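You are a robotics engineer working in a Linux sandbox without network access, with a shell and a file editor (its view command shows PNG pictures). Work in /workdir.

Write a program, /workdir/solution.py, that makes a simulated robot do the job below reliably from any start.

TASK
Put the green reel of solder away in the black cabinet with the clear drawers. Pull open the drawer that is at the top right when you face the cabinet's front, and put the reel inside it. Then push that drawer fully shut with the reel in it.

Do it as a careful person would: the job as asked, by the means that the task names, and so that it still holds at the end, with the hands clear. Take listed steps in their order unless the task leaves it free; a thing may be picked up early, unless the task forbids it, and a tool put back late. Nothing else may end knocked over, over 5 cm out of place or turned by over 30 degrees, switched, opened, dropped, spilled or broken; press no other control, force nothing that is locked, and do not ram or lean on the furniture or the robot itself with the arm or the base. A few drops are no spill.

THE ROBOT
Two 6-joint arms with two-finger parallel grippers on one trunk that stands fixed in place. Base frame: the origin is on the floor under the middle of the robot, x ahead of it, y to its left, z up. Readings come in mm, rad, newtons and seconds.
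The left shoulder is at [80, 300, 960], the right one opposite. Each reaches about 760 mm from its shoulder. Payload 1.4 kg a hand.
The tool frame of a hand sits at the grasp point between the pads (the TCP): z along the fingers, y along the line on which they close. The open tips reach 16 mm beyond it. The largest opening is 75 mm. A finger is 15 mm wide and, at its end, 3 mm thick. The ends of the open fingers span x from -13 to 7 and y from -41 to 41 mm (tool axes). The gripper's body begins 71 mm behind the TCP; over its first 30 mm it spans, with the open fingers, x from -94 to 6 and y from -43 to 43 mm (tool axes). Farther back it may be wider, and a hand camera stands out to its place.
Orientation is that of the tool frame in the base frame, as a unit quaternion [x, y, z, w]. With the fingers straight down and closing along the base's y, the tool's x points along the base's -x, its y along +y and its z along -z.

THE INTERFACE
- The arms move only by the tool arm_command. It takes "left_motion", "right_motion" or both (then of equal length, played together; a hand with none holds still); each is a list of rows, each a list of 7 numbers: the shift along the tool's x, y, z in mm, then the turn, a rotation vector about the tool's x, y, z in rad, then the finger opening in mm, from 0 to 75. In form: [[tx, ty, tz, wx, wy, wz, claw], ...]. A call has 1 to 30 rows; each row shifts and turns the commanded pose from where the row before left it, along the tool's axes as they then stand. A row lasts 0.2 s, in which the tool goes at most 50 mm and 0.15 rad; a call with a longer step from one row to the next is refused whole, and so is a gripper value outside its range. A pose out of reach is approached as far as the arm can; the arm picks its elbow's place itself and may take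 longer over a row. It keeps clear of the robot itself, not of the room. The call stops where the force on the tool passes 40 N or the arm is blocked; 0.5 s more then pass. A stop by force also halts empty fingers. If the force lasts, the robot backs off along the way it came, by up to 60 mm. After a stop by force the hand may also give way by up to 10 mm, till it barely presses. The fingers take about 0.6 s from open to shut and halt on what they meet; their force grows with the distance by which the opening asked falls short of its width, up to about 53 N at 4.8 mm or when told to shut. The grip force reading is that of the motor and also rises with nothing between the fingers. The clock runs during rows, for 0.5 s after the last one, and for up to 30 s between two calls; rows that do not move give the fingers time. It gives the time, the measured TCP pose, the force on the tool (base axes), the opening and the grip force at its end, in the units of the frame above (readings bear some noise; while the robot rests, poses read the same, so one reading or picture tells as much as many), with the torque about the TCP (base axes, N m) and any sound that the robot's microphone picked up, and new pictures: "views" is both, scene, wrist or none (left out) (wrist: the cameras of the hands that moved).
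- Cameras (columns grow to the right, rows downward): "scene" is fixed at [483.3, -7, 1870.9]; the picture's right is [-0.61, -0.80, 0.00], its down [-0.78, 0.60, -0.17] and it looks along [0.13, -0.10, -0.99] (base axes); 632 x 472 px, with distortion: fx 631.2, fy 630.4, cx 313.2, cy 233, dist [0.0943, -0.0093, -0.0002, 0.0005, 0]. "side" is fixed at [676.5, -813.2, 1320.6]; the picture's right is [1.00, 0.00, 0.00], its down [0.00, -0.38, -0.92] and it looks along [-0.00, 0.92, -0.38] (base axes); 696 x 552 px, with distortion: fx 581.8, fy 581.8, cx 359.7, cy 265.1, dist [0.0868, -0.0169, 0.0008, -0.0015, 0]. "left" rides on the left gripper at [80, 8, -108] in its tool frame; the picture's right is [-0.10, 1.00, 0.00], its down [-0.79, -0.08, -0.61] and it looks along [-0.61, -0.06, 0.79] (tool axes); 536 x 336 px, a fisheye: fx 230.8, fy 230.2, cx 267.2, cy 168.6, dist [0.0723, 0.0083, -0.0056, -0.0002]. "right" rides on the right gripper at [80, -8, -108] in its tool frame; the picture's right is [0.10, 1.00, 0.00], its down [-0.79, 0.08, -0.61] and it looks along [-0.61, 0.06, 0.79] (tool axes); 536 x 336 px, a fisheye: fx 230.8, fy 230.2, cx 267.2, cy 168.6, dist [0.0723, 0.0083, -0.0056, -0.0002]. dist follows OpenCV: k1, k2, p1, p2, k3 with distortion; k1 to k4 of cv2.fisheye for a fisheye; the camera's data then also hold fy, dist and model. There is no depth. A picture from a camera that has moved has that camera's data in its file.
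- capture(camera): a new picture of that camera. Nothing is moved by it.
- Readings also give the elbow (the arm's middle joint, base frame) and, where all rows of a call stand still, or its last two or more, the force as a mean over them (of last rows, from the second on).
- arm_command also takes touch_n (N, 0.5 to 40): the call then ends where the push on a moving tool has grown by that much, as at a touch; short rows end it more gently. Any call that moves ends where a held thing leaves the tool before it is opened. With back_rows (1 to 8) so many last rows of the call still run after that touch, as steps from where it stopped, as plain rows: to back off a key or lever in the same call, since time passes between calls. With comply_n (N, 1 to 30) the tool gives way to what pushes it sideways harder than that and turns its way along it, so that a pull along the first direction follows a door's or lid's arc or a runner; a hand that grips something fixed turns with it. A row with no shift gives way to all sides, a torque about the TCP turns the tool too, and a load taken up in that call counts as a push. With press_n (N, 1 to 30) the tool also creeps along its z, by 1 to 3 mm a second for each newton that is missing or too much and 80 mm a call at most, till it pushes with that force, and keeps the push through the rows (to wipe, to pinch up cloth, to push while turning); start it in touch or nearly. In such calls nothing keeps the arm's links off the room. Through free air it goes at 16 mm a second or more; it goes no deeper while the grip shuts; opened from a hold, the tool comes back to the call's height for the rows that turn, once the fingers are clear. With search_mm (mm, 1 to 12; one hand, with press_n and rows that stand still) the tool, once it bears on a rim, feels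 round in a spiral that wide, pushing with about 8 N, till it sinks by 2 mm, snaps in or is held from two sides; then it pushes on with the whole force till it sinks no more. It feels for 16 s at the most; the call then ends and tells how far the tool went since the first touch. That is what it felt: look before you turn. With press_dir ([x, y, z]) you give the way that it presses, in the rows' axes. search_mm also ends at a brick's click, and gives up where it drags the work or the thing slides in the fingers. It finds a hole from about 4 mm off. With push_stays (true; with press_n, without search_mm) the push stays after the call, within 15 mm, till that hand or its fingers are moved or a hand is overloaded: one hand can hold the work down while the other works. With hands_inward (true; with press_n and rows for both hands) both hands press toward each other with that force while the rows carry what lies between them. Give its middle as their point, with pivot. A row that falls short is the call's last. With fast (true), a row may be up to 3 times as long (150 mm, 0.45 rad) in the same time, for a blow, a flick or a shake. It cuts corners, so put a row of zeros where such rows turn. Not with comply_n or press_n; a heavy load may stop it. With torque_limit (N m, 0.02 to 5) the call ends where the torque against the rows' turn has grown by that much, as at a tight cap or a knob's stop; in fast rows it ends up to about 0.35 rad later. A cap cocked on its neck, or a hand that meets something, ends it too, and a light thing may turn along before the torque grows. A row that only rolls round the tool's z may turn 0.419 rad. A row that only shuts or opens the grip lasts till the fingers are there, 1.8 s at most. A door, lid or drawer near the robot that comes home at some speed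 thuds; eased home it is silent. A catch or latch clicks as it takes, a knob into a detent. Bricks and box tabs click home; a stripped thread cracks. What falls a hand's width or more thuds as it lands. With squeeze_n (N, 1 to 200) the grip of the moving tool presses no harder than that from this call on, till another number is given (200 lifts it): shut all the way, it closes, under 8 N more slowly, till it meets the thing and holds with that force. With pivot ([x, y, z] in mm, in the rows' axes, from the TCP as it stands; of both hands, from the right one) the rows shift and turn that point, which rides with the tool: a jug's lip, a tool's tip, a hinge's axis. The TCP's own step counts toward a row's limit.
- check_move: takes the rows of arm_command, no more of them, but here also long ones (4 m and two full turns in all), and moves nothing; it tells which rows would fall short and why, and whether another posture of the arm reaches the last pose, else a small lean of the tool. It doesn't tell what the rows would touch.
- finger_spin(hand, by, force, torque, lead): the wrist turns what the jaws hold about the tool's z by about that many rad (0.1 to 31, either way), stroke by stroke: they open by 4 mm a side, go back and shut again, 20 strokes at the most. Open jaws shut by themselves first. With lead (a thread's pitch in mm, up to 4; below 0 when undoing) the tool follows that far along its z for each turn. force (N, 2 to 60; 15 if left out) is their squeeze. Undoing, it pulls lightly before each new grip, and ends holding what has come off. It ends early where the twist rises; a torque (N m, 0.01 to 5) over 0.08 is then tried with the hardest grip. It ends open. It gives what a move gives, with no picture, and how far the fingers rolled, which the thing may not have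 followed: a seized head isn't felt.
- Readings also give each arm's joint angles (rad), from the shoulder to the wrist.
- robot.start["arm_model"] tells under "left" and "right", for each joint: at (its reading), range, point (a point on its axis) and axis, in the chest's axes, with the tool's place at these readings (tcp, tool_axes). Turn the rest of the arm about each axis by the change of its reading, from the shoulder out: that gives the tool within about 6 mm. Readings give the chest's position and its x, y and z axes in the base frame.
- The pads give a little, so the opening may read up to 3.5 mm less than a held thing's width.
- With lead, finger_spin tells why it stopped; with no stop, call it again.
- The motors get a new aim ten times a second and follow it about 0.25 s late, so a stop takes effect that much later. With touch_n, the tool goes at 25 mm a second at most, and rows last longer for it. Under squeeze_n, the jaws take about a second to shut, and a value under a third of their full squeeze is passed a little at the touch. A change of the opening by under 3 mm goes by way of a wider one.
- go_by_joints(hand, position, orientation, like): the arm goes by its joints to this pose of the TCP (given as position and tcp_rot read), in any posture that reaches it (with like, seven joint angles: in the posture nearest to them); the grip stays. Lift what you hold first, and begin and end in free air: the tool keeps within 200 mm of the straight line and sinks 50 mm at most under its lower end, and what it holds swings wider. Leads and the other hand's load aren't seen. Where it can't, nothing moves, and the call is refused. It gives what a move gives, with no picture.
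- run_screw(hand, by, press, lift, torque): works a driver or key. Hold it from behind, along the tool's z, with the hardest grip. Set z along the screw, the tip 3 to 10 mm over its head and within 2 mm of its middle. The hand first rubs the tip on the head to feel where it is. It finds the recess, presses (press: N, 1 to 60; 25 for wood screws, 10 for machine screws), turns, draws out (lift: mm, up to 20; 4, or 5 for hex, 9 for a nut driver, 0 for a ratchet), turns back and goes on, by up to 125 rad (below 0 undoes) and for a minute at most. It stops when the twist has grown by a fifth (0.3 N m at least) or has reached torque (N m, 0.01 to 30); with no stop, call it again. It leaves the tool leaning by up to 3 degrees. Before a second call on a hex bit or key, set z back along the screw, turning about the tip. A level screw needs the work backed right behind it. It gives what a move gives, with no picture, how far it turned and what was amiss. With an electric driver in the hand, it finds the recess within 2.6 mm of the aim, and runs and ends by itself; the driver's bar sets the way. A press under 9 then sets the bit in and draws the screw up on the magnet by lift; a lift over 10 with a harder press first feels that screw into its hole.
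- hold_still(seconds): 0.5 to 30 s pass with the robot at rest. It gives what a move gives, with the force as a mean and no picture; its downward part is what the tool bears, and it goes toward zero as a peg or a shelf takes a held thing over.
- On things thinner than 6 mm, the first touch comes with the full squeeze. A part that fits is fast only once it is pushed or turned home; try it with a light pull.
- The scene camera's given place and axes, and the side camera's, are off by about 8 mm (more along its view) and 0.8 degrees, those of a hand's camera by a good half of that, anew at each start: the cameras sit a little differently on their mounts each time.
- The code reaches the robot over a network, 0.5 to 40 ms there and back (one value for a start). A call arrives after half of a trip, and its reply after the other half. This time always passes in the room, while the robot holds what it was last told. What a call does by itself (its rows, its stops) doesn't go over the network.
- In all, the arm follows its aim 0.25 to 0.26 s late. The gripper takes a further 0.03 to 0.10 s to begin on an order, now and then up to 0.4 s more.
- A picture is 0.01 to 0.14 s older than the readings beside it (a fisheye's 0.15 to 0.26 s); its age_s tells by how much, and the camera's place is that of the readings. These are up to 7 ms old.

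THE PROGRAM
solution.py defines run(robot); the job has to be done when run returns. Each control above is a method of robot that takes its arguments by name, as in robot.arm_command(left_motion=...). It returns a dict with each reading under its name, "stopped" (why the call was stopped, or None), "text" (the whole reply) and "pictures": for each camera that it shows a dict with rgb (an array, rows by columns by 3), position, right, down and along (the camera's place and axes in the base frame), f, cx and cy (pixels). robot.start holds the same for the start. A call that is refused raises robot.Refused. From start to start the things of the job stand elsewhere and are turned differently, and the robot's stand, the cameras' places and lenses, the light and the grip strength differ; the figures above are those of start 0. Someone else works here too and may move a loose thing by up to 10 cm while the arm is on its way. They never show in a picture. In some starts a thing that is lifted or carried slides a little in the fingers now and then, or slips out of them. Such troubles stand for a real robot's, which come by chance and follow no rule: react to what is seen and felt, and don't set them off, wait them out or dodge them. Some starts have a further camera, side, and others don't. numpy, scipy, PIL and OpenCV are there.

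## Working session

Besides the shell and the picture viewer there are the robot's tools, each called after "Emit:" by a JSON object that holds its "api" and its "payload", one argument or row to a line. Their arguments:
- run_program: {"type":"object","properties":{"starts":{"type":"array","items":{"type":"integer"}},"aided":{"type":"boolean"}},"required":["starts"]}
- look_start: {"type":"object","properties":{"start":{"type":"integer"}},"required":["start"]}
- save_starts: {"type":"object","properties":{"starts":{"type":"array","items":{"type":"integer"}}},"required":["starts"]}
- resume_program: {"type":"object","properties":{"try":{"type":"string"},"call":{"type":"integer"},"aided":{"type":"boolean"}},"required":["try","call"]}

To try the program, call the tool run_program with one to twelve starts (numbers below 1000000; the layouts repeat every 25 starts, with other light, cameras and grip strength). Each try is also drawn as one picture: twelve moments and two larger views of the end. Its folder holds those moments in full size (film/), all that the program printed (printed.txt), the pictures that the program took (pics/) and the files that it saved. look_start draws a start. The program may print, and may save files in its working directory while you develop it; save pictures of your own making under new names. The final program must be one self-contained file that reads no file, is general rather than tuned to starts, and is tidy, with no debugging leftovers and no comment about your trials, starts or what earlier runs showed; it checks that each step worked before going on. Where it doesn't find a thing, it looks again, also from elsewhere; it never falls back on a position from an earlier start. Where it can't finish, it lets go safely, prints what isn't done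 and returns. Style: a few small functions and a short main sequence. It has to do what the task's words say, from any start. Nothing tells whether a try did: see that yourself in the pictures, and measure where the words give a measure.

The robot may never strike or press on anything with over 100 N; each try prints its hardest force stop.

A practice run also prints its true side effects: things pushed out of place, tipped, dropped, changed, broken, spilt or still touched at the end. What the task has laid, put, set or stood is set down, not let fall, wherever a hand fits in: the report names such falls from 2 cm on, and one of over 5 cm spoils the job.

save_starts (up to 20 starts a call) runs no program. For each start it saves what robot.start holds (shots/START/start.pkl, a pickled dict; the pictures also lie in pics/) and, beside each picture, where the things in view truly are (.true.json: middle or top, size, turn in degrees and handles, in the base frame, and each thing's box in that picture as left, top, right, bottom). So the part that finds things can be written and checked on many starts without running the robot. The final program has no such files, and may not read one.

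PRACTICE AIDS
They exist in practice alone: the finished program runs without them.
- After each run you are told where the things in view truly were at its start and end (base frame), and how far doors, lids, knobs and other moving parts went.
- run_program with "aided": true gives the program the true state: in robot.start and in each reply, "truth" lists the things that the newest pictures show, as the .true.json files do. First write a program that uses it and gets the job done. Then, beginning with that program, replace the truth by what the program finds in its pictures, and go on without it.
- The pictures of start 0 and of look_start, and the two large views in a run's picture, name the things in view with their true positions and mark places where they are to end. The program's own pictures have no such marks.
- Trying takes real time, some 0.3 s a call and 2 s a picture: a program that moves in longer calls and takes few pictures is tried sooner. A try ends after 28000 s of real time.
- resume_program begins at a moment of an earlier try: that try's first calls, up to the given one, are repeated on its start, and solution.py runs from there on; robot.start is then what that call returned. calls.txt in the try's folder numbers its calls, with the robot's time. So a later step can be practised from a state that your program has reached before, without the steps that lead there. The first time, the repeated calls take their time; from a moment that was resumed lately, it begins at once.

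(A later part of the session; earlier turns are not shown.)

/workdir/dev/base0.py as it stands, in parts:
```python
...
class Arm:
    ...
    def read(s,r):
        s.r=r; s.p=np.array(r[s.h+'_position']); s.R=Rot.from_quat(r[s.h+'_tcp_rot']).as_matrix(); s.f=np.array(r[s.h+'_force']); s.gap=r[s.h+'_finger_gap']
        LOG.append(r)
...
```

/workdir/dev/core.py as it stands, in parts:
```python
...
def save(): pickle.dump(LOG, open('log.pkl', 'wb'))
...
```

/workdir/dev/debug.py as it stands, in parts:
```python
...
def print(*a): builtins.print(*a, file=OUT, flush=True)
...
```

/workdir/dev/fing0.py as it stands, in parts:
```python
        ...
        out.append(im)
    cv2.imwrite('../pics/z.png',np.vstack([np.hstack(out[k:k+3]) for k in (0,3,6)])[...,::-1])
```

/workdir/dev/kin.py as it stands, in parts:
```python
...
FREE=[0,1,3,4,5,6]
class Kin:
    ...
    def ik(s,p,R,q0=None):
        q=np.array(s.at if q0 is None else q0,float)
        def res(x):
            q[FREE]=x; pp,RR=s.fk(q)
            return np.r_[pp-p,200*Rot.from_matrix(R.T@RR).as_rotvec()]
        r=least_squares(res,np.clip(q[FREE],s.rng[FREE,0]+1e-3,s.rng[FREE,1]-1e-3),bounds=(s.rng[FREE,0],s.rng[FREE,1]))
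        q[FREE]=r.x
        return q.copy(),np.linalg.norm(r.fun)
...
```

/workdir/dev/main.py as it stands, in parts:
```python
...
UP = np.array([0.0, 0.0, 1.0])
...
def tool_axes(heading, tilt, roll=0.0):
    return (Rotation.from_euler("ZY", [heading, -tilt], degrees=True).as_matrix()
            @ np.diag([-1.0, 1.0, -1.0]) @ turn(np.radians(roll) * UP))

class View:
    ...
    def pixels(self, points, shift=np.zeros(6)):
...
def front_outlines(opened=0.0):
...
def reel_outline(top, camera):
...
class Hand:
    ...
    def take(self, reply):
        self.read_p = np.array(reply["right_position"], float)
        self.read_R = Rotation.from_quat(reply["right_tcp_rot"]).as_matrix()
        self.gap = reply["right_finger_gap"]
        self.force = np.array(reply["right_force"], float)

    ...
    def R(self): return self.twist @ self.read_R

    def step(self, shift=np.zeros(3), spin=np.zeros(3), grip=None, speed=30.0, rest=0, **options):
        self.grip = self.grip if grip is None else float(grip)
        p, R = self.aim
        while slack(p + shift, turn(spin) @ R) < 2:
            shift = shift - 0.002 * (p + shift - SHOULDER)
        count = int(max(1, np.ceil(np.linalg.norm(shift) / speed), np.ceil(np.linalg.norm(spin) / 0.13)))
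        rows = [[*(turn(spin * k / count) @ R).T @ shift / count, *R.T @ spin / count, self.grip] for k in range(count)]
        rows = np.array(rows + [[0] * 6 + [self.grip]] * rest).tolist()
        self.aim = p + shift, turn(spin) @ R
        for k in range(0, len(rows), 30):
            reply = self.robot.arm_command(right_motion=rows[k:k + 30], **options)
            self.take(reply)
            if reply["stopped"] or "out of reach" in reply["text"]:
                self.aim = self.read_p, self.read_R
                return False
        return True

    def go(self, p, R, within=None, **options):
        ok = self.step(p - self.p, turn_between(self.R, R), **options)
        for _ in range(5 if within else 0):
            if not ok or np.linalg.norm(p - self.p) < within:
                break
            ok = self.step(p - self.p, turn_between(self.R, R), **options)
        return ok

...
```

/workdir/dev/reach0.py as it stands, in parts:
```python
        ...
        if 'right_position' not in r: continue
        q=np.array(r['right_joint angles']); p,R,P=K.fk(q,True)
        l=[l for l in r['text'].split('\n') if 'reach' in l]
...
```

```bash
cd /workdir; sed -n '19,40p' runs/011_start1/out.txt | cut -c1-170; echo; sed -n '1,200p' runs/011_start3/out.txt | cut -c1-170 | sed -n '9,75p'
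```

```text
 t21.6 p [ 640.1 -170.3  943.6] [ 7.1 90.7] lag [ -3.8  -3.  -19.6] sl 177 f [6. 4. 1.] gap 2.7 | 122.4 ([684, -280, 754], 0) 
 t22.3 p [ 637.6 -170.   943.7] [ 7.2 90.6] lag [ -7.3  -3.3 -19.7] sl 183 f [12.  4.  0.] gap 2.7 | 124.8 ([684, -280, 754], 0) 
 t23.1 p [ 636.4 -167.7  944.2] [ 8.4 90.6] lag [-12.1  -5.6 -20.2] sl 189 f [20.  6.  0.] gap 2.7 | 124.8 ([684, -280, 754], 0) 
 t24.6 p [ 628.2 -171.8  931. ] [ 7.9 88.7] lag [-3.9 -1.5 -7. ] sl 189 f [ 4.  0. -0.] gap 29.8 | 124.8 ([684, -280, 754], 0) 
 t25.5 p [ 585.8 -174.6  915.8] [ 7.2 86.1] lag [-1.5  1.3  8.2] sl 226 f [ 5.  1. -4.] gap 29.7 | 124.8 ([684, -280, 754], 0) 
 t26.8 p [ 584.  -174.1 1016.7] [ 7.4 86.5] lag [0.3 0.8 7.3] sl 218 f [ 2. -0. -4.] gap 29.7 | 124.8 ([684, -280, 754], 0) 
 t30.2 p [ 429.9 -398.1 1028.2] [-7.  50.2] lag [ 0.4 -1.1 -1. ] sl 183 f [-2.  2. -3.] gap 71.3 | 124.8 ([684, -280, 754], 0) 
scene reel [ 689. -267.  768.]
plan 53.00322545829196 52 [-36.1 -47.9 140. ] 13.255971985226093 0
 t32.5 p [ 649.3 -322.9 1031.1] [52.8 68.5] lag [ 0.7  2.4 -1.9] sl 6 f [-14.   4.  -4.] gap 71.3 | 124.8 ([684, -280, 754], 0) 
 t33.9 p [ 652.1 -317.7  914.7] [53.6 52.6] lag [-1.4  1.4 -4.9] sl 7 f [ 8. -2.  2.] gap 71.3 | 124.8 ([684, -280, 754], 0) 
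reel 31 0.34 offset [  0.   0. -10.] twist [0. 0. 0.] p [ 652.1 -317.7  914.7]
 t34.8 p [ 646.3 -317.7  894.9] [54.6 50.8] lag [ 2.4  0.4 11.9] sl 10 f [10. -3.  1.] gap 71.3 | 124.8 ([684, -280, 754], 0) 
 t36.3 p [ 654.  -317.7 1033.3] [52.2 67.9] lag [-2.1 -1.3  8.8] sl 7 f [-4.  2. -2.] gap 71.3 | 124.8 ([684, -280, 754], 0) 
 t38.4 p [ 432.4 -400.3 1031.3] [ 0.  51.1] lag [-4.5 -1.  -2.5] sl 178 f [ 4. -2.  3.] gap 71.3 | 124.8 ([684, -280, 754], 0) 
scene reel [ 689. -267.  768.]
plan 53.00322545829196 52 [-36.1 -47.9 140. ] 13.255971985226093 0
 t40.6 p [ 644.  -322.6 1027.6] [51.9 66.1] lag [1.1 2.3 0.3] sl 6 f [-14.   5.  -5.] gap 71.3 | 124.8 ([684, -280, 754], 0) 
 t42.0 p [ 651.3 -317.7  917. ] [53.7 52.7] lag [-0.2  1.3 -5. ] sl 6 f [-6.  2. -1.] gap 71.3 | 124.8 ([684, -280, 754], 0) 
reel 39 0.3 offset [  0.   0. -10.] twist [0. 0. 0.] p [ 651.3 -317.7  917. ]
 t42.8 p [ 647.8 -317.5  897.1] [54.5 51.3] lag [2.1 0.1 9.6] sl 9 f [ 8. -3.  0.] gap 71.3 | 124.8 ([684, -280, 754], 0) 
 t44.3 p [ 653.5 -318.8 1035.8] [52.  67.8] lag [-1.9 -0.4  4.1] sl 6 f [10. -2.  2.] gap 71.3 | 124.8 ([684, -280, 754], 0) 

 t12.2 p [700.1 -94.6 941.7] [-14.9  90. ] lag [ 2.1 -3.  -6.1] sl 91 f [-7. -2.  2.] gap 30.3 | 0.0 ([566, -127, 754], 0) 
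 t12.9 p [700.2 -95.7 939.9] [-15.1  89.9] lag [ 2.7 -4.1 -5. ] sl 91 f [-5. -2.  1.] gap 30.3 | 0.0 ([566, -127, 754], 0) 
 t14.7 p [700.3 -96.2 941.5] [-15.1  90.5] lag [ 2.6 -3.6 -6.6] sl 91 f [-5. -1.  1.] gap 2.7 | -0.0 ([566, -127, 754], 0) 
 t16.8 p [626.7 -20.7 942.2] [-15.   90.6] lag [-5.1  2.3 -7.3] sl 121 f [ 5.  2. -0.] gap 2.7 | 102.0 ([566, -127, 754], 0) 
 t17.5 p [621.8 -15.6 942.1] [-14.9  90.5] lag [-4.5  1.4 -7.2] sl 122 f [4. 0. 1.] gap 2.7 | 109.0 ([566, -127, 754], 0) 
 t18.3 p [617. -11. 942.] [-14.9  90.5] lag [-3.9  1.  -7.1] sl 122 f [5. 3. 1.] gap 2.7 | 115.2 ([566, -127, 754], 0) 
 t19.0 p [612.5  -6.7 942.2] [-14.9  90.5] lag [-3.7  1.  -7.3] sl 123 f [5. 3. 1.] gap 2.7 | 121.5 ([566, -127, 754], 0) 
 t19.8 p [610.1  -4.4 941.9] [-14.9  90.5] lag [-5.5  2.9 -7. ] sl 124 f [5. 1. 1.] gap 2.7 | 124.8 ([566, -127, 754], 0) 
 t20.5 p [609.8  -4.  942.1] [-14.9  90.5] lag [-9.4  6.8 -7.2] sl 124 f [ 7. -1.  1.] gap 2.7 | 124.8 ([566, -127, 754], 0) 
 t22.0 p [601.7   2.7 937.9] [-15.1  90.3] lag [-1.3  0.1 -3. ] sl 124 f [ 1.  1. -1.] gap 29.8 | 124.8 ([566, -127, 754], 0) 
 t23.0 p [572.9  31.  934.6] [-15.3  89.9] lag [-0.8  0.1  0.3] sl 126 f [ 2.  2. -0.] gap 29.8 | 124.8 ([566, -127, 754], 0) 
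 t24.3 p [ 572.7   30.2 1023.1] [-15.4  89.4] lag [-0.6  0.9 11.8] sl 118 f [ 3.  2. -3.] gap 29.8 | 124.8 ([566, -127, 754], 0) 
 t28.0 p [ 428.1 -397.5 1032.3] [-1.7 51.7] lag [ 1.3 -1.6 -0.5] sl 182 f [-3.  3. -5.] gap 72.3 | 124.8 ([566, -127, 754], 0) 
scene reel [ 554. -129.  768.]
plan 49.09349200048561 44 [-39.3 -45.3 140. ] 38.65092677960563 0
 t30.3 p [ 513.4 -179.1 1033.9] [48.5 44.1] lag [-0.1 -0.  -2.1] sl 69 f [-3. -1. -1.] gap 72.3 | 124.8 ([566, -127, 754], 0) 
 t31.9 p [ 513.4 -178.2  916.7] [48.6 44.1] lag [-1.5  0.7 -6.5] sl 136 f [1. 1. 2.] gap 72.3 | 124.8 ([566, -127, 754], 0) 
reel 27 0.84 offset [-11.6 -11.2   5.3] twist [-0.1  0.   0. ] p [ 501.8 -189.4  932. ]
 t33.3 p [ 527.6 -156.2  836.8] [50.1 43.3] lag [ 2.5  2.1 -2. ] sl 134 f [-5. -1.  1.] gap 72.3 | 124.8 ([566, -127, 754], 0) 
 t34.0 p [ 533.8 -154.4  841.8] [49.2 44.4] lag [ 0.4  1.7 -2.4] sl 133 f [-1. -0.  2.] gap 72.3 | 124.8 ([566, -127, 754], 0) 
reel 30 0.64 offset [-12.3  -8.8   1.5] twist [-0.2 -0.   0. ] p [ 533.1 -152.   838. ]
 t35.1 p [ 540.7 -140.5  796.9] [49.7 43.7] lag [ 3.9  1.9 -2.8] sl 125 f [-6. -1.  1.] gap 72.3 | 124.8 ([566, -127, 754], 0) 
 t35.8 p [ 545.8 -139.8  796.4] [48.8 44. ] lag [ 2.3  1.4 -2.7] sl 124 f [-1. -1.  0.] gap 72.3 | 124.8 ([566, -127, 754], 0) 
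reel 33 0.75 offset [-13.7  -9.1   1.4] twist [-0.5 -0.2  0. ] p [ 544.4 -140.1  796.3]
 t36.7 p [ 550.4 -133.   769.9] [48.8 43.7] lag [ 3.2  2.2 -1.4] sl 116 f [-5. -0.  3.] gap 72.3 | 124.8 ([566, -127, 754], 0) 
reel 35 0.75 offset [-15.1  -7.5   1.5] twist [-0.6 -0.2  0. ] p [ 549.  -131.4  770. ]
 t37.5 p [ 553.1 -129.7  773.3] [48.7 44.4] lag [ 1.4 -0.2 -3.3] sl 115 f [-4. -1.  1.] gap 72.3 | 124.8 ([566, -127, 754], 0) 
 t38.3 p [ 552.9 -130.5  771.9] [49.1 44.3] lag [-0.3 -1.8 -3.9] sl 115 f [-7. -1.  3.] gap 72.3 | 124.8 ([566, -127, 754], 0) 
 t39.0 p [ 551.5 -132.7  771.1] [49.4 43.8] lag [-0.5 -1.3 -3.7] sl 116 f [-3.  0.  2.] gap 72.3 | 124.8 ([566, -127, 754], 0) 
reel 39 0.8 offset [-13.4  -5.    1.9] twist [-0.7 -0.9  0. ] p [ 553.2 -130.2  771.5]
 t42.0 p [ 552.8 -130.6  771.3] [49.  44.3] lag [-0.1 -0.9 -3.5] sl 116 f [-4. -1.  1.] gap 52.9 | 124.8 ([566, -126, 754], 0) 
 t44.2 p [ 506.  -178.6  895.7] [49.8 42.2] lag [ 5.8  0.2 13.1] sl 129 f [ 5.  2. -3.] gap 52.9 | 124.8 ([518, -173, 878], 2) 
 t45.8 p [ 514.1 -177.2 1039.4] [48.9 44.3] lag [ 3.7 -0.1  6. ] sl 60 f [-8.  0. -6.] gap 52.9 | 124.8 ([527, -171, 1022], 0) 
 t47.9 p [ 676.2  -68.9 1036. ] [40.2 65.8] lag [2.2 1.6 7.9] sl 7 f [-13.  -4.  -4.] gap 52.9 | 124.8 ([695, -62, 1018], 21) 
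locate 47 39 offset [ 15.2 -50.4 -24.8] twist [-2.2 -4.5 -6.2] p [ 704.8 -114.3 1009.3]
 t49.5 p [ 677.   -68.1 1005.6] [39.6 66.3] lag [-0.1  2.6 20.2] sl 6 f [ 5.  1. -0.] gap 52.6 | 124.8 ([665, -14, 1012], 20) 
 t50.2 p [ 673.   -67.2 1029.9] [40.  67.6] lag [1.5 2.7 8.1] sl 4 f [-11.  -5.  -5.] gap 52.6 | 124.8 ([662, -14, 1038], 22) 
 t51.0 p [ 674.7  -66.4 1009.6] [40.2 66.6] lag [ 1.5  2.  16.3] sl 5 f [-10.  -5.  -4.] gap 52.3 | 124.8 ([663, -14, 1016], 18) 
 t51.7 p [ 674.5  -67.  1028.3] [40.  67.6] lag [1.7 1.9 5.9] sl 3 f [-4. -1. -2.] gap 52.3 | 124.8 ([663, -15, 1035], 19) 
 t52.4 p [ 675.5  -66.8 1002.4] [40.1 65.9] lag [ 0.9  1.6 21.3] sl 6 f [-1. -1. -1.] gap 52.3 | 124.8 ([663, -15, 1008], 17) 
 t53.2 p [ 674.8  -67.6 1029.3] [39.8 67.8] lag [0.8 2.1 9.9] sl 4 f [ 0. -0. -1.] gap 52.3 | 124.8 ([663, -15, 1036], 19) 
locate 54 25 offset [ 23.9 -63.9 -36.7] twist [ -5.8  -3.9 -10.6] p [ 683.5  -81.1 1017.4]
 t54.6 p [ 675.3  -68.4 1001.5] [39.7 64.7] lag [ 0.2  3.4 16.3] sl 6 f [-5. -2. -4.] gap 52.3 | 124.8 ([654, -2, 1020], 20) 
 t55.4 p [675.  -67.  999.3] [39.9 64.6] lag [-0.1  3.4 17.1] sl 6 f [7. 1. 2.] gap 52.3 | 124.8 ([654, -1, 1017], 20) 
 t56.3 p [ 673.2  -67.3 1000.4] [40.2 64.3] lag [1.4 3.7 8.8] sl 5 f [-1. -1. -1.] gap 52.3 | 124.8 ([652, -1, 1019], 19) 
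 t57.5 p [673.5 -66.2 984.6] [39.9 62.9] lag [2.7 2.9 8.5] sl 6 f [-7. -3. -3.] gap 52.3 | 124.8 ([652, -1, 1000], 15) 
 t58.4 p [675.7 -65.5 973.6] [40.2 62.6] lag [ 1.7  1.4 11.1] sl 7 f [6. 1. 1.] gap 52.3 | 124.7 ([654, 0, 989], 14) 
 t59.1 p [674.4 -66.6 972.9] [40.2 62.1] lag [2.2 1.1 6.6] sl 6 f [-7. -3. -3.] gap 52.3 | 124.8 ([652, -1, 989], 14) 
 t60.3 p [676.3 -66.8 972.5] [39.9 62.2] lag [ 0.7  0.9 -5.6] sl 7 f [-7. -3. -2.] gap 52.3 | 124.7 ([655, -1, 989], 14) 
 t62.1 p [676.8 -66.2 973.1] [40.  62.3] lag [ 0.2  0.3 -6.2] sl 7 f [1. 1. 3.] gap 59.4 | 122.6 ([520, 106, 758], 180) heard: thud 
 t63.6 p [ 675.5  -64.8 1005.7] [40.1 65.6] lag [-0.7 -2.  15.9] sl 6 f [10.  3.  0.] gap 59.4 | 122.6 ([520, 106, 758], 180) 
 t64.6 p [ 674.1  -66.2 1042.3] [40.1 68.9] lag [-0.2 -2.9  1.4] sl 4 f [7. 4. 2.] gap 59.4 | 122.6 ([520, 106, 758], 180) 
 t68.4 p [ 576.4   24.4 1038.9] [-26.1 107.7] lag [-1.   1.1 -2. ] sl 88 f [-4. -7.  3.] gap 30.4 | 122.6 ([520, 106, 758], 180) 
 t69.8 p [585.   22.2 932.9] [-16.5  89.9] lag [ 0.3 -3.3  6.1] sl 121 f [ 1.  1. -1.] gap 30.4 | 122.6 ([520, 106, 758], 180) 
 t70.7 p [586.1  17.2 941.8] [-15.4  89.5] lag [ 0.4 -2.8  5.3] sl 124 f [ 3.  3. -4.] gap 30.4 | 122.6 ([520, 106, 758], 180) 
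locate 75 59 offset [ 86.4 -47.8 -11.7] twist [-5.5 -0.9 -7.1] p [648.6  33.3 966.8]
 t72.0 p [607.1  -1.3 939. ] [-14.6  89.9] lag [-2.8 -1.4  7.3] sl 177 f [ 0.  0. -1.] gap 30.4 | 122.6 ([520, 106, 758], 180) 
 t72.7 p [603.4  -0.  939.5] [-15.   89.9] lag [-2.2 -1.3  8.8] sl 177 f [ 5.  4. -4.] gap 30.4 | 122.6 ([520, 106, 758], 180) 
 t75.1 p [670.2 -70.9 946.4] [-15.1  90.7] lag [ 2.2 -0.9  3.4] sl 172 f [-2.  0. -1.] gap 30.4 | 122.6 ([520, 106, 758], 180) 
locate 79 40 offset [ 85.1 -41.7 -15. ] twist [-1.4  4.4 -2.1] p [668.9 -64.8 943.1]
 t77.0 p [690.9 -83.7 945.7] [-13.3  89.8] lag [ 3.7 -5.6 -1.3] sl 158 f [-5. -1.  2.] gap 30.4 | 97.1 ([520, 106, 758], 180) 
 t77.7 p [694.2 -87.7 945.9] [-13.6  89.9] lag [ 3.2 -4.4 -1.5] sl 157 f [-5. -2.  1.] gap 30.4 | 91.8 ([520, 106, 758], 180) 
 t78.4 p [697.2 -91.1 946.1] [-13.7  90. ] lag [ 3.  -3.8 -1.7] sl 156 f [-4. -2.  1.] gap 30.4 | 87.3 ([520, 106, 758], 180) 
 t79.2 p [699.4 -94.  946.5] [-13.7  90. ] lag [ 3.7 -3.8 -2.1] sl 155 f [-5. -3.  2.] gap 30.4 | 83.5 ([520, 106, 758], 180) 
 t79.9 p [702.6 -96.9 946.5] [-13.8  90.1] lag [ 3.3 -3.7 -2.1] sl 154 f [-4. -2.  2.] gap 30.4 | 78.9 ([520, 106, 758], 180) 
 t80.6 p [ 705.9 -100.1  946.7] [-13.9  90.2] lag [ 2.8 -3.3 -2.3] sl 153 f [-4. -2.  2.] gap 30.4 | 74.6 ([520, 106, 758], 180) 
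 t81.4 p [ 709.2 -103.6  947.7] [-14.1  90.3] lag [ 2.3 -2.7 -3.3] sl 152 f [-4. -2.  2.] gap 30.4 | 72.8 ([520, 106, 758], 180) 
```

View /workdir/runs/011_start3/film.png

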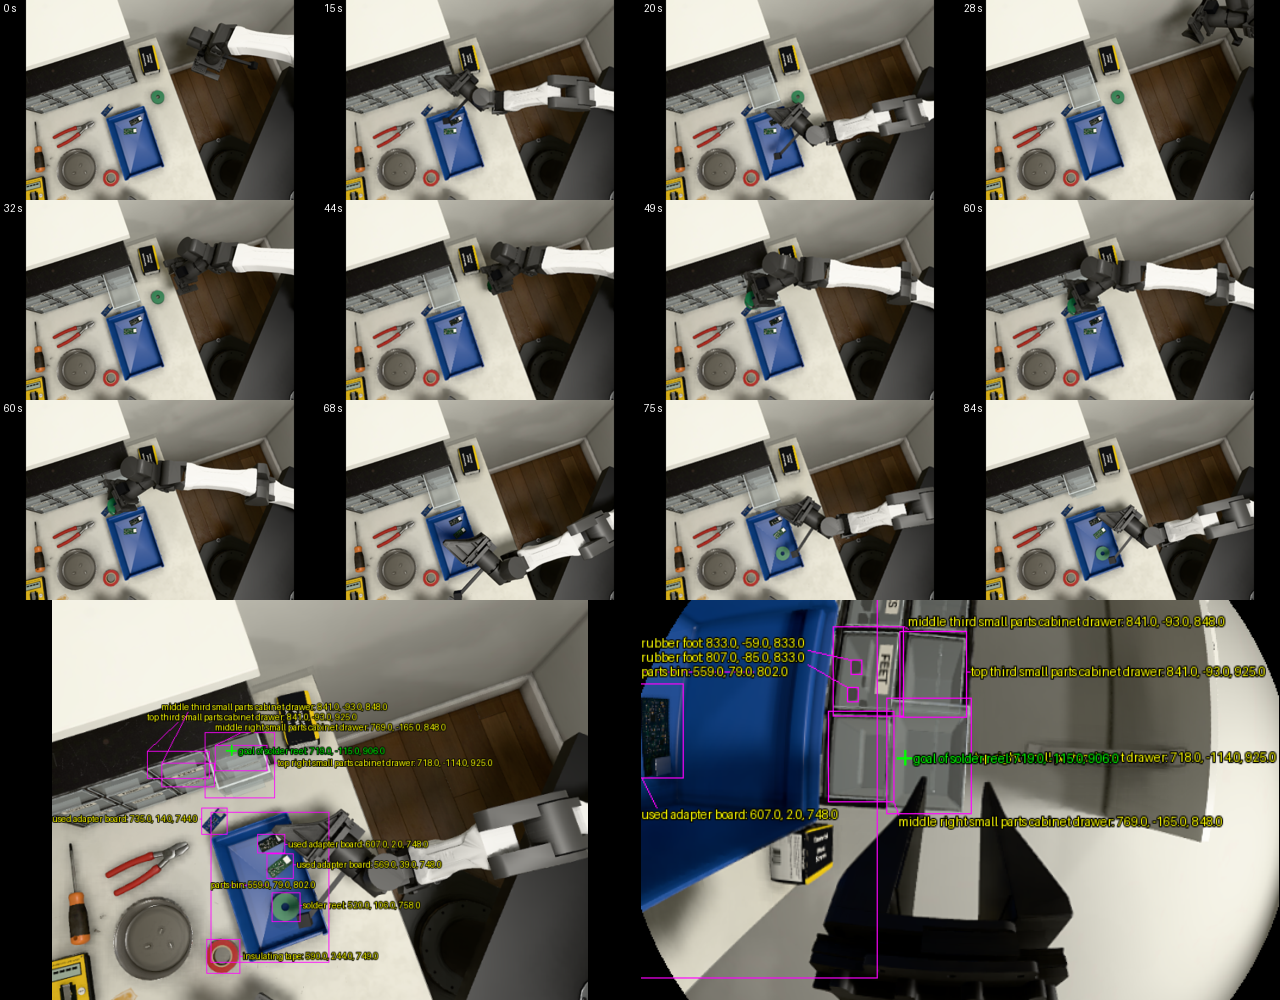

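```bash
cd /workdir; cat > dev/exp2.py <<'E'
def run(robot):
    h = Hand(robot)
    h.go(np.array([430, -300, 1020.]), tool_axes(0, 45))
    h.go(np.array([660, -330, 960.]), tool_axes(0, 58))
    for speed in (1, 2, 4, 8):
        print('speed', speed)
        for d in (-1, -1, -1, 1, 1, 1):
            h.step(d * 20 * UP, speed=speed)
    print('small')
    for k in range(24): h.step(-2.5 * UP)
    for k in range(16): h.step(2.5 * UP)
    print('small slow')
    for k in range(16): h.step(-4 * UP, speed=1)
E
cat dev/main.py dev/exp2.py dev/debug.py > solution.py
```

```text
(no output)
```

Emit:
{"api": "run_program", "payload": {
  "starts": [0,1,3],
  "aided": true
}}

```text
start 0: the program ran to its end; ended at 111 s after 82 calls; force stops 0; side effects: none; picture: runs/012_start0/film.png
truly, at the start (base frame, mm): top right small parts cabinet drawer middle [860.0, -73.0, 925.0], slid to 0.0 (shut 0.0, open 125.0); solder reel middle [689.0, -197.0, 754.0], turned 175.0 degrees; tester's TEST key middle [474.0, 357.0, 764.0], slid to -0.0 (shut 0.0, open 2.0); cell tester's contact clip middle [465.0, 383.0, 770.0], turned to -0.0 degrees (shut 0.0, open 100.0); cell tester middle [495.0, 380.0, 754.0], turned -96.0 degrees; pencil middle [270.0, 250.0, 744.0], turned -90.0 degrees; steel parts dish middle [520.0, 200.0, 761.0], turned -90.0 degrees; rechargeable cell middle [488.0, 475.0, 742.0], turned -66.0 degrees; rechargeable cell middle [529.0, 448.0, 742.0], turned -116.0 degrees; insulating tape middle [445.0, 90.0, 749.0], turned -90.0 degrees; small circuit board middle [450.0, 520.0, 744.0], turned -83.0 degrees; cross screwdriver middle [660.0, 330.0, 755.0], turned -6.0 degrees; cell charger's contact clip middle [600.0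, 475.0, 770.0], turned to -0.0 degrees (shut 0.0, open 100.0); small circuit board middle [542.0, 518.0, 744.0], turned -89.0 degrees; parts bin middle [540.0, -50.0, 802.0], turned -90.0 degrees; pliers middle [658.0, 178.0, 748.0], turned -81.0 degrees
truly, at the end (base frame, mm): top right small parts cabinet drawer middle [860.0, -73.0, 925.0], slid to 0.0 (shut 0.0, open 125.0); solder reel middle [689.0, -197.0, 754.0], turned 175.0 degrees; tester's TEST key middle [474.0, 357.0, 764.0], slid to -0.0 (shut 0.0, open 2.0); cell tester's contact clip middle [465.0, 383.0, 770.0], turned to -0.0 degrees (shut 0.0, open 100.0); cell tester middle [495.0, 380.0, 754.0], turned -96.0 degrees; pencil middle [270.0, 250.0, 744.0], turned -90.0 degrees; steel parts dish middle [520.0, 200.0, 761.0], turned -90.0 degrees; rechargeable cell middle [488.0, 475.0, 742.0], turned -66.0 degrees; rechargeable cell middle [529.0, 448.0, 742.0], turned -116.0 degrees; box of wood screws middle [850.0, -205.0, 766.0], turned -6.0 degrees; insulating tape middle [445.0, 90.0, 749.0], turned -90.0 degrees; small circuit board middle [450.0, 520.0, 744.0], turned -83.0 degrees; used adapter board middle [628.0, -70.0, 748.0], turned -82.0 degrees; cross screwdriver middle [660.0, 330.0, 755.0], turned -6.0 degrees; cell charger's contact clip middle [600.0, 475.0, 770.0], turned to -0.0 degrees (shut 0.0, open 100.0); small circuit board middle [542.0, 518.0, 744.0], turned -89.0 degrees
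truly, parts that move: top right small parts cabinet drawer slides from 0 (shut) to 125 (open) mm: 0 at the start, 0 to 0 on the way, 0 at the end; tester's TEST key slides from 0 (shut) to 2 (open) mm: -0 at the start, -0 to -0 on the way, -0 at the end; cell tester's contact clip turns from 0 (shut) to 100 (open) degrees: -0 at the start, -0 to -0 on the way, -0 at the end; cell charger's contact clip turns from 0 (shut) to 100 (open) degrees: -0 at the start, -0 to -0 on the way, -0 at the end

start 1: the program ran to its end; ended at 113 s after 82 calls; force stops 0; side effects: none; picture: runs/012_start1/film.png
truly, at the start (base frame, mm): top right small parts cabinet drawer middle [860.0, -173.0, 925.0], slid to 0.0 (shut 0.0, open 125.0); solder reel middle [684.0, -280.0, 754.0], turned 153.0 degrees; cell tester's contact clip middle [465.0, 283.0, 770.0], turned to -0.0 degrees (shut 0.0, open 100.0); tester's TEST key middle [474.0, 257.0, 764.0], slid to -0.0 (shut 0.0, open 2.0); cell tester middle [495.0, 280.0, 754.0], turned -96.0 degrees; rechargeable cell middle [488.0, 375.0, 742.0], turned -66.0 degrees; small circuit board middle [450.0, 420.0, 744.0], turned -83.0 degrees; rechargeable cell middle [529.0, 348.0, 742.0], turned -116.0 degrees; small circuit board middle [542.0, 418.0, 744.0], turned -89.0 degrees; parts bin middle [540.0, -150.0, 802.0], turned -90.0 degrees; pencil middle [270.0, 150.0, 744.0], turned -90.0 degrees; cell charger's contact clip middle [600.0, 375.0, 770.0], turned to -0.0 degrees (shut 0.0, open 100.0); steel parts dish middle [520.0, 100.0, 761.0], turned -90.0 degrees; used adapter board middle [270.0, -100.0, 744.0], turned -90.0 degrees; cell charger middle [641.0, 375.0, 757.0], turned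 -90.0 degrees; used adapter board middle [595.0, -135.0, 748.0], turned -104.0 degrees
truly, at the end (base frame, mm): top right small parts cabinet drawer middle [860.0, -173.0, 925.0], slid to 0.0 (shut 0.0, open 125.0); solder reel middle [684.0, -280.0, 754.0], turned 153.0 degrees; cell tester's contact clip middle [465.0, 283.0, 770.0], turned to -0.0 degrees (shut 0.0, open 100.0); tester's TEST key middle [474.0, 257.0, 764.0], slid to -0.0 (shut 0.0, open 2.0); cell tester middle [495.0, 280.0, 754.0], turned -96.0 degrees; rechargeable cell middle [488.0, 375.0, 742.0], turned -66.0 degrees; small circuit board middle [450.0, 420.0, 744.0], turned -83.0 degrees; used adapter board middle [628.0, -170.0, 748.0], turned -82.0 degrees; rechargeable cell middle [529.0, 348.0, 742.0], turned -116.0 degrees; box of wood screws middle [850.0, -305.0, 766.0], turned -6.0 degrees; parts bin middle [540.0, -150.0, 802.0], turned -90.0 degrees; used adapter board middle [595.0, -135.0, 748.0], turned -104.0 degrees; small circuit board middle [542.0, 418.0, 744.0], turned -89.0 degrees; pencil middle [270.0, 150.0, 744.0], turned -90.0 degrees; cell charger's contact clip middle [600.0, 375.0, 770.0], turned to -0.0 degrees (shut 0.0, open 100.0); middle right small parts cabinet drawer middle [860.0, -173.0, 848.0], slid to 0.0 (shut 0.0, open 125.0)
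truly, parts that move: top right small parts cabinet drawer slides from 0 (shut) to 125 (open) mm: 0 at the start, 0 to 0 on the way, 0 at the end; cell tester's contact clip turns from 0 (shut) to 100 (open) degrees: -0 at the start, -0 to -0 on the way, -0 at the end; tester's TEST key slides from 0 (shut) to 2 (open) mm: -0 at the start, -0 to -0 on the way, -0 at the end; cell charger's contact clip turns from 0 (shut) to 100 (open) degrees: -0 at the start, -0 to -0 on the way, -0 at the end; reflow plate's knob turns from 0 (shut) to 120 (open) degrees: 0 at the start, 0 to 0 on the way, 0 at the end; middle right small parts cabinet drawer slides from 0 (shut) to 125 (open) mm: 0 at the start, 0 to 0 on the way, 0 at the end

start 3: the program ran to its end; ended at 114 s after 82 calls; force stops 0; side effects: none; picture: runs/012_start3/film.png
truly, at the start (base frame, mm): top right small parts cabinet drawer middle [769.0, -165.0, 925.0], slid to 0.0 (shut 0.0, open 125.0); solder reel middle [566.0, -127.0, 754.0], turned 168.0 degrees; top right small parts cabinet drawer inside top [770.0, -166.0, 906.0], turned -135.0 degrees; used adapter board middle [403.0, 304.0, 744.0], turned -135.0 degrees; insulating tape middle [590.0, 244.0, 749.0], turned -135.0 degrees; pencil middle [580.0, 481.0, 744.0], turned -135.0 degrees; parts bin middle [559.0, 78.0, 802.0], turned -135.0 degrees; box of wood screws middle [668.0, -251.0, 766.0], turned -51.0 degrees; steel parts dish middle [721.0, 269.0, 761.0], turned -135.0 degrees; used adapter board middle [608.0, 49.0, 748.0], turned -149.0 degrees; used adapter board middle [607.0, 1.0, 748.0], turned -127.0 degrees; middle right small parts cabinet drawer middle [769.0, -165.0, 848.0], slid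 to 0.0 (shut 0.0, open 125.0); small circuit board middle [748.0, -144.0, 755.0], turned -128.0 degrees; bottom right small parts cabinet drawer middle [769.0, -165.0, 770.0], slid to 0.0 (shut 0.0, open 125.0); tester's TEST key middle [800.0, 412.0, 764.0], slid to -0.0 (shut 0.0, open 2.0); pliers middle [803.0, 156.0, 748.0], turned -126.0 degrees
truly, at the end (base frame, mm): top right small parts cabinet drawer middle [769.0, -165.0, 925.0], slid to 0.0 (shut 0.0, open 125.0); solder reel middle [566.0, -127.0, 754.0], turned 168.0 degrees; top right small parts cabinet drawer inside top [770.0, -166.0, 906.0], turned -135.0 degrees; box of wood screws middle [668.0, -251.0, 766.0], turned -51.0 degrees; used adapter board middle [403.0, 304.0, 744.0], turned -135.0 degrees; middle right small parts cabinet drawer middle [769.0, -165.0, 848.0], slid to 0.0 (shut 0.0, open 125.0); bottom right small parts cabinet drawer middle [769.0, -165.0, 770.0], slid to 0.0 (shut 0.0, open 125.0); insulating tape middle [590.0, 244.0, 749.0], turned -135.0 degrees; small circuit board middle [748.0, -144.0, 755.0], turned -128.0 degrees; rubber foot middle [807.0, -85.0, 833.0], turned -135.0 degrees; pencil middle [580.0, 481.0, 744.0], turned -135.0 degrees; parts bin middle [559.0, 78.0, 802.0], turned -135.0 degrees; middle third small parts cabinet drawer middle [841.0, -93.0, 848.0], slid to 0.0 (shut 0.0, open 125.0); top third small parts cabinet drawer middle [841.0, -93.0, 925.0], slid to 0.0 (shut 0.0, open 125.0); bottom third small parts cabinet drawer middle [841.0, -93.0, 770.0], slid to 0.0 (shut 0.0, open 125.0); steel parts dish middle [721.0, 269.0, 761.0], turned -135.0 degrees
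truly, parts that move: top right small parts cabinet drawer slides from 0 (shut) to 125 (open) mm: 0 at the start, 0 to 0 on the way, 0 at the end; middle right small parts cabinet drawer slides from 0 (shut) to 125 (open) mm: 0 at the start, 0 to 0 on the way, 0 at the end; bottom right small parts cabinet drawer slides from 0 (shut) to 125 (open) mm: 0 at the start, 0 to 0 on the way, 0 at the end; tester's TEST key slides from 0 (shut) to 2 (open) mm: -0 at the start, -0 to -0 on the way, -0 at the end; top third small parts cabinet drawer slides from 0 (shut) to 125 (open) mm: 0 at the start, 0 to 0 on the way, 0 at the end; middle third small parts cabinet drawer slides from 0 (shut) to 125 (open) mm: 0 at the start, 0 to 0 on the way, 0 at the end; bottom third small parts cabinet drawer slides from 0 (shut) to 125 (open) mm: 0 at the start, 0 to 0 on the way, 0 at the end
```

```bash
cd /workdir; cat > dev/lag0.py <<'E'
import pickle,numpy as np,sys
sys.path.insert(0,'dev')
from kin import *
import matplotlib; matplotlib.use('Agg'); import matplotlib.pyplot as plt
fig,ax=plt.subplots(3,2,figsize=(16,10))
for i,s in enumerate((0,1,3)):
    L=pickle.load(open(f'runs/012_start{s}/log.pkl','rb')); st=L[0]; K=Kin(st,'right')
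    p=np.array(st['right_position']); R=Rot.from_quat(st['right_tcp_rot']).as_matrix(); Z=[];Q=[]
    for r in L[1:]:
        for row in r['kw']['right_motion']:
            p=p+R@row[:3]; R=R@Rot.from_rotvec(row[3:6]).as_matrix()
        q=np.array(r['right_joint angles']); qa,e=K.ik(p,R,q)
        Z.append([p[2],r['right_position'][2]]); Q.append(np.degrees(qa-q)[FREE])
    Z=np.array(Z); ax[i,0].plot(Z[1:],'.-'); ax[i,0].grid(); ax[i,1].plot(np.array(Q)[1:],'.-'); ax[i,1].legend(list('013456')); ax[i,1].grid()
plt.tight_layout(); plt.savefig('pics/z.png',dpi=90)
E
python3 dev/lag0.py
```

```text
Traceback (most recent call last):
  File "/workdir/dev/lag0.py", line 4, in <module>
    import matplotlib; matplotlib.use('Agg'); import matplotlib.pyplot as plt
    ^^^^^^^^^^^^^^^^^
ModuleNotFoundError: No module named 'matplotlib'
```

```bash
cd /workdir; cat > dev/plot.py <<'E'
import numpy as np,cv2
COL=[(200,0,0),(0,140,0),(0,0,220),(220,140,0),(160,0,160),(0,160,160),(90,90,90)]
def plot(Y,w=760,h=300,step=None,names=None):
    Y=np.array(Y,float); Y=Y.reshape(len(Y),-1); im=np.full((h,w,3),255,np.uint8); lo,hi=np.nanmin(Y),np.nanmax(Y)+1e-6
    f=lambda k,y:(int(40+k*(w-50)/max(1,len(Y)-1)),int(h-10-(y-lo)/(hi-lo)*(h-20)))
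    step=step or 10**np.floor(np.log10((hi-lo)/2))
    for g in np.arange(np.ceil(lo/step)*step,hi,step):
        cv2.line(im,f(0,g),f(len(Y)-1,g),(225,225,225)); cv2.putText(im,'%g'%round(g,3),(0,f(0,g)[1]+4),0,.35,(0,0,0))
    for j in range(Y.shape[1]):
        for k in range(len(Y)):
            cv2.circle(im,f(k,Y[k,j]),2,COL[j],-1)
            if k: cv2.line(im,f(k-1,Y[k-1,j]),f(k,Y[k,j]),COL[j],1,cv2.LINE_AA)
        if names: cv2.putText(im,names[j],(50+40*j,12),0,.45,COL[j])
    return im
E
python3 - <<'E'
import re
s=open('/workdir/dev/lag0.py').read()
s=s.replace("import matplotlib; matplotlib.use('Agg'); import matplotlib.pyplot as plt\nfig,ax=plt.subplots(3,2,figsize=(16,10))","from plot import *\nfrom PIL import Image\nrows=[]")
s=s[:s.index("    Z=np.array(Z)")]+"    rows.append(np.hstack([plot(Z[1:],step=10,names=['aim','read']),plot(Q[1:],step=.5,names=list('013456'))]))\nImage.fromarray(np.vstack(rows)).save('pics/z.png')\n"
open('/workdir/dev/lag0.py','w').write(s)
E
python3 dev/lag0.py
```

```text
(no output)
```

View /workdir/pics/z.png

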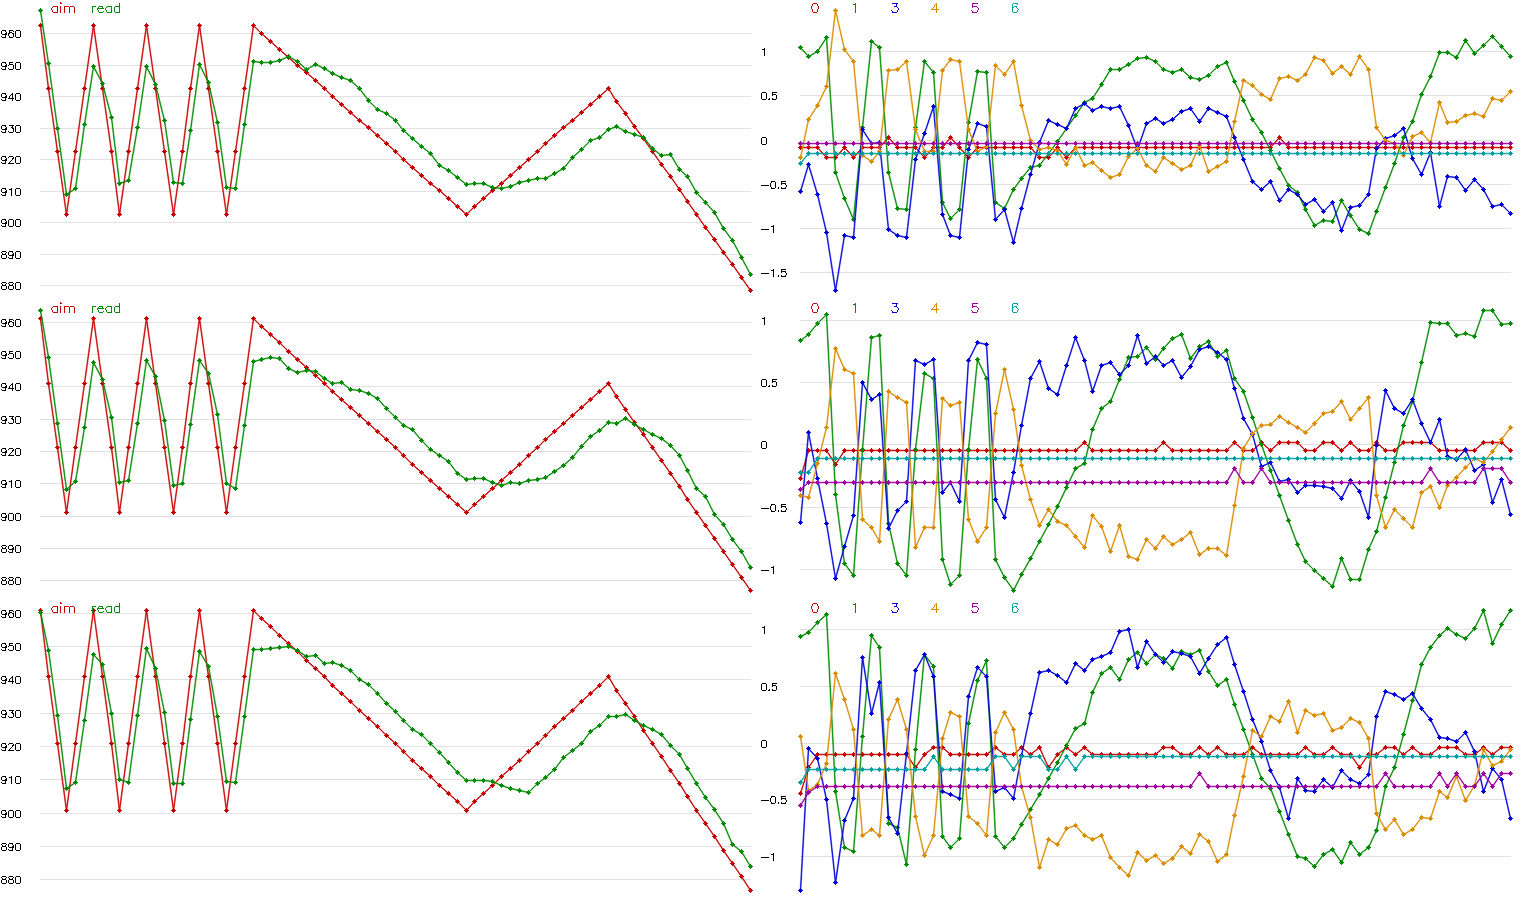

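```bash
cd /workdir; cat > dev/show.py <<'E'
import sys,pickle,json
exec(open('/workdir/dev/main.py').read())
from PIL import Image
def load(run): return pickle.load(open(f'/workdir/runs/{run}/log.pkl','rb'))
def draw(r,scale=1.0,gamma=.8):
    pic=list(r['pictures'].values())[0]; v=View(pic)
    im=cv2.resize((255*(v.rgb/255)**gamma).astype('uint8'),None,fx=scale,fy=scale,interpolation=cv2.INTER_CUBIC)
    if 'after' in r:
        v.p,v.R=r['after']
        if r['kind']=='locate':
            P=front_outlines()[0]@r['args'][1].T+r['args'][0]
        else: P=reel_outline(r['args'][0],v.p)[0]
        for u in v.pixels(P): cv2.circle(im,tuple(((u+.5)*scale).astype(int).tolist()),1,(255,0,0),-1)
    return im[::-1,::-1] if pic['model']=='fisheye' else im
def sheet(ims,cols):
    h=max(i.shape[0] for i in ims); w=max(i.shape[1] for i in ims); W=np.zeros((h*-(-len(ims)//cols),w*cols,3),'uint8')
    for k,i in enumerate(ims): W[k//cols*h:k//cols*h+i.shape[0],k%cols*w:k%cols*w+i.shape[1]]=i
    Image.fromarray(W).save('/workdir/pics/z.png')
if __name__=='__main__':
    ims=[]
    for a in sys.argv[3:]:
        run,idx=a.split(':'); L=load(run)
        ims+=[draw(L[int(i)],float(sys.argv[2])) for i in idx.split(',')]
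    sheet(ims,int(sys.argv[1]))
E
python3 dev/show.py 3 1.0 011_start0:3,26,43,52,55 011_start1:3,31 011_start3:3,47
```

```text
(no output)
```

View /workdir/pics/z.png

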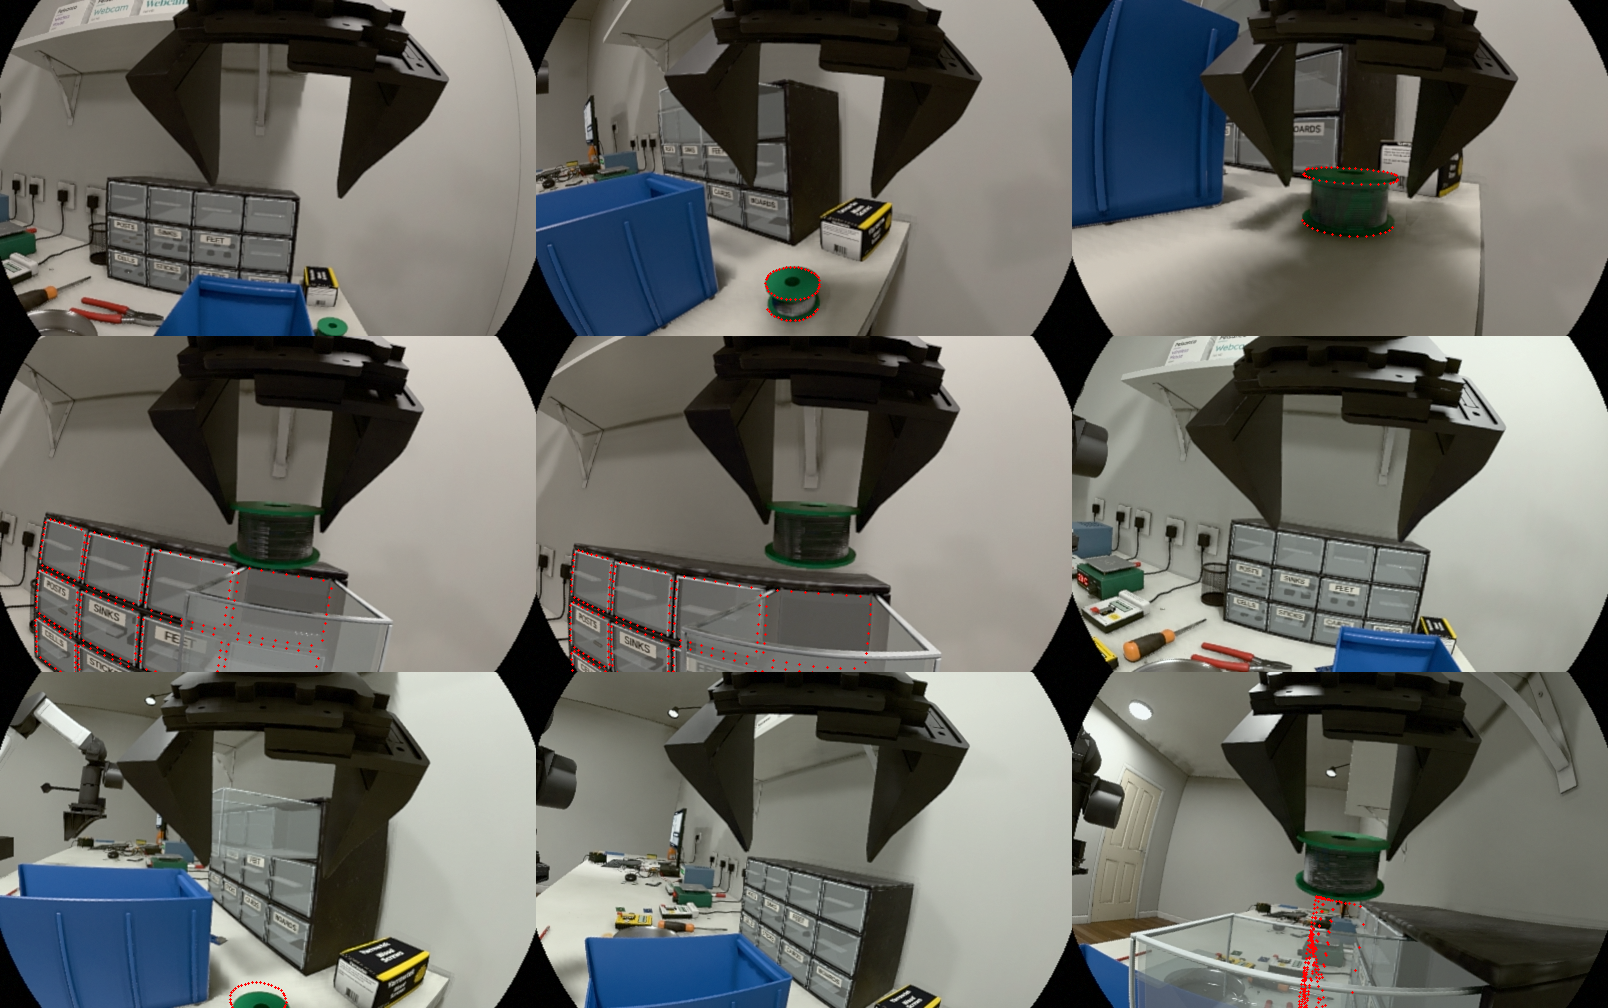

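```bash
cd /workdir; python3 - <<'E'
import pickle
L=pickle.load(open('runs/011_start0/log.pkl','rb'))
print([(i,r['kw']['camera']) for i,r in enumerate(L) if r.get('call')=='capture' and i>60])
print(L[86]['text'][:1500]); print([k for k in L[85]])
E
python3 dev/show.py 3 1.0 011_start0:65,66,67,69,71,72,74,77,88
```

```text
[(65, 'right'), (66, 'scene'), (67, 'side'), (69, 'right'), (71, 'right'), (72, 'scene'), (74, 'scene'), (77, 'right'), (81, 'right'), (88, 'right')]
time: 77.9
left_position: [396.8, 297.2, 886.8]
left_tcp_rot: [0.005, 1.0, -0.004, 0.0]
left_force: [-0.3, 0.0, -0.1]
left_torque: [0.02, -0.01, 0.0]
left_finger_gap: 75.1
left_grasp_force: 0.0
left_joint angles: [0.005, 0.464, 0.0, 1.623, 1.054, 1.562, -0.005]
left_elbow: [196.9, 300.6, 1197.6]
right_position: [758.8, -70.2, 965.5]
right_tcp_rot: [-0.529, 0.435, -0.484, 0.545]
right_force: [-16.8, -4.9, 2.3]
right_torque: [-0.01, -0.05, -0.02]
right_finger_gap: 29.7
right_grasp_force: 0.6
right_joint angles: [0.438, 1.279, 0.0, 0.887, -0.661, 1.852, -1.627]
right_elbow: [305.6, -185.2, 1037.8]
right joints allow a turn about the tool's z of: [3.665, -0.349]
chest position: [-0.3, -0.1, 959.9]
chest axes: [[1.0, 0.0, 0.0003], [0.0, 1.0, 0.0], [-0.0003, 0.0, 1.0]]
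['stopped', 'text', 'time', 'left_position', 'left_tcp_rot', 'left_force', 'left_torque', 'left_finger_gap', 'left_grasp_force', 'left_joint angles', 'left_elbow', 'right_position', 'right_tcp_rot', 'right_force', 'right_torque', 'right_finger_gap', 'right_grasp_force', 'right_joint angles', 'right_elbow', "right joints allow a turn about the tool's z of", 'chest position', 'chest axes', 'heard', 'truth', 'pictures', 'call', 'kw']
```

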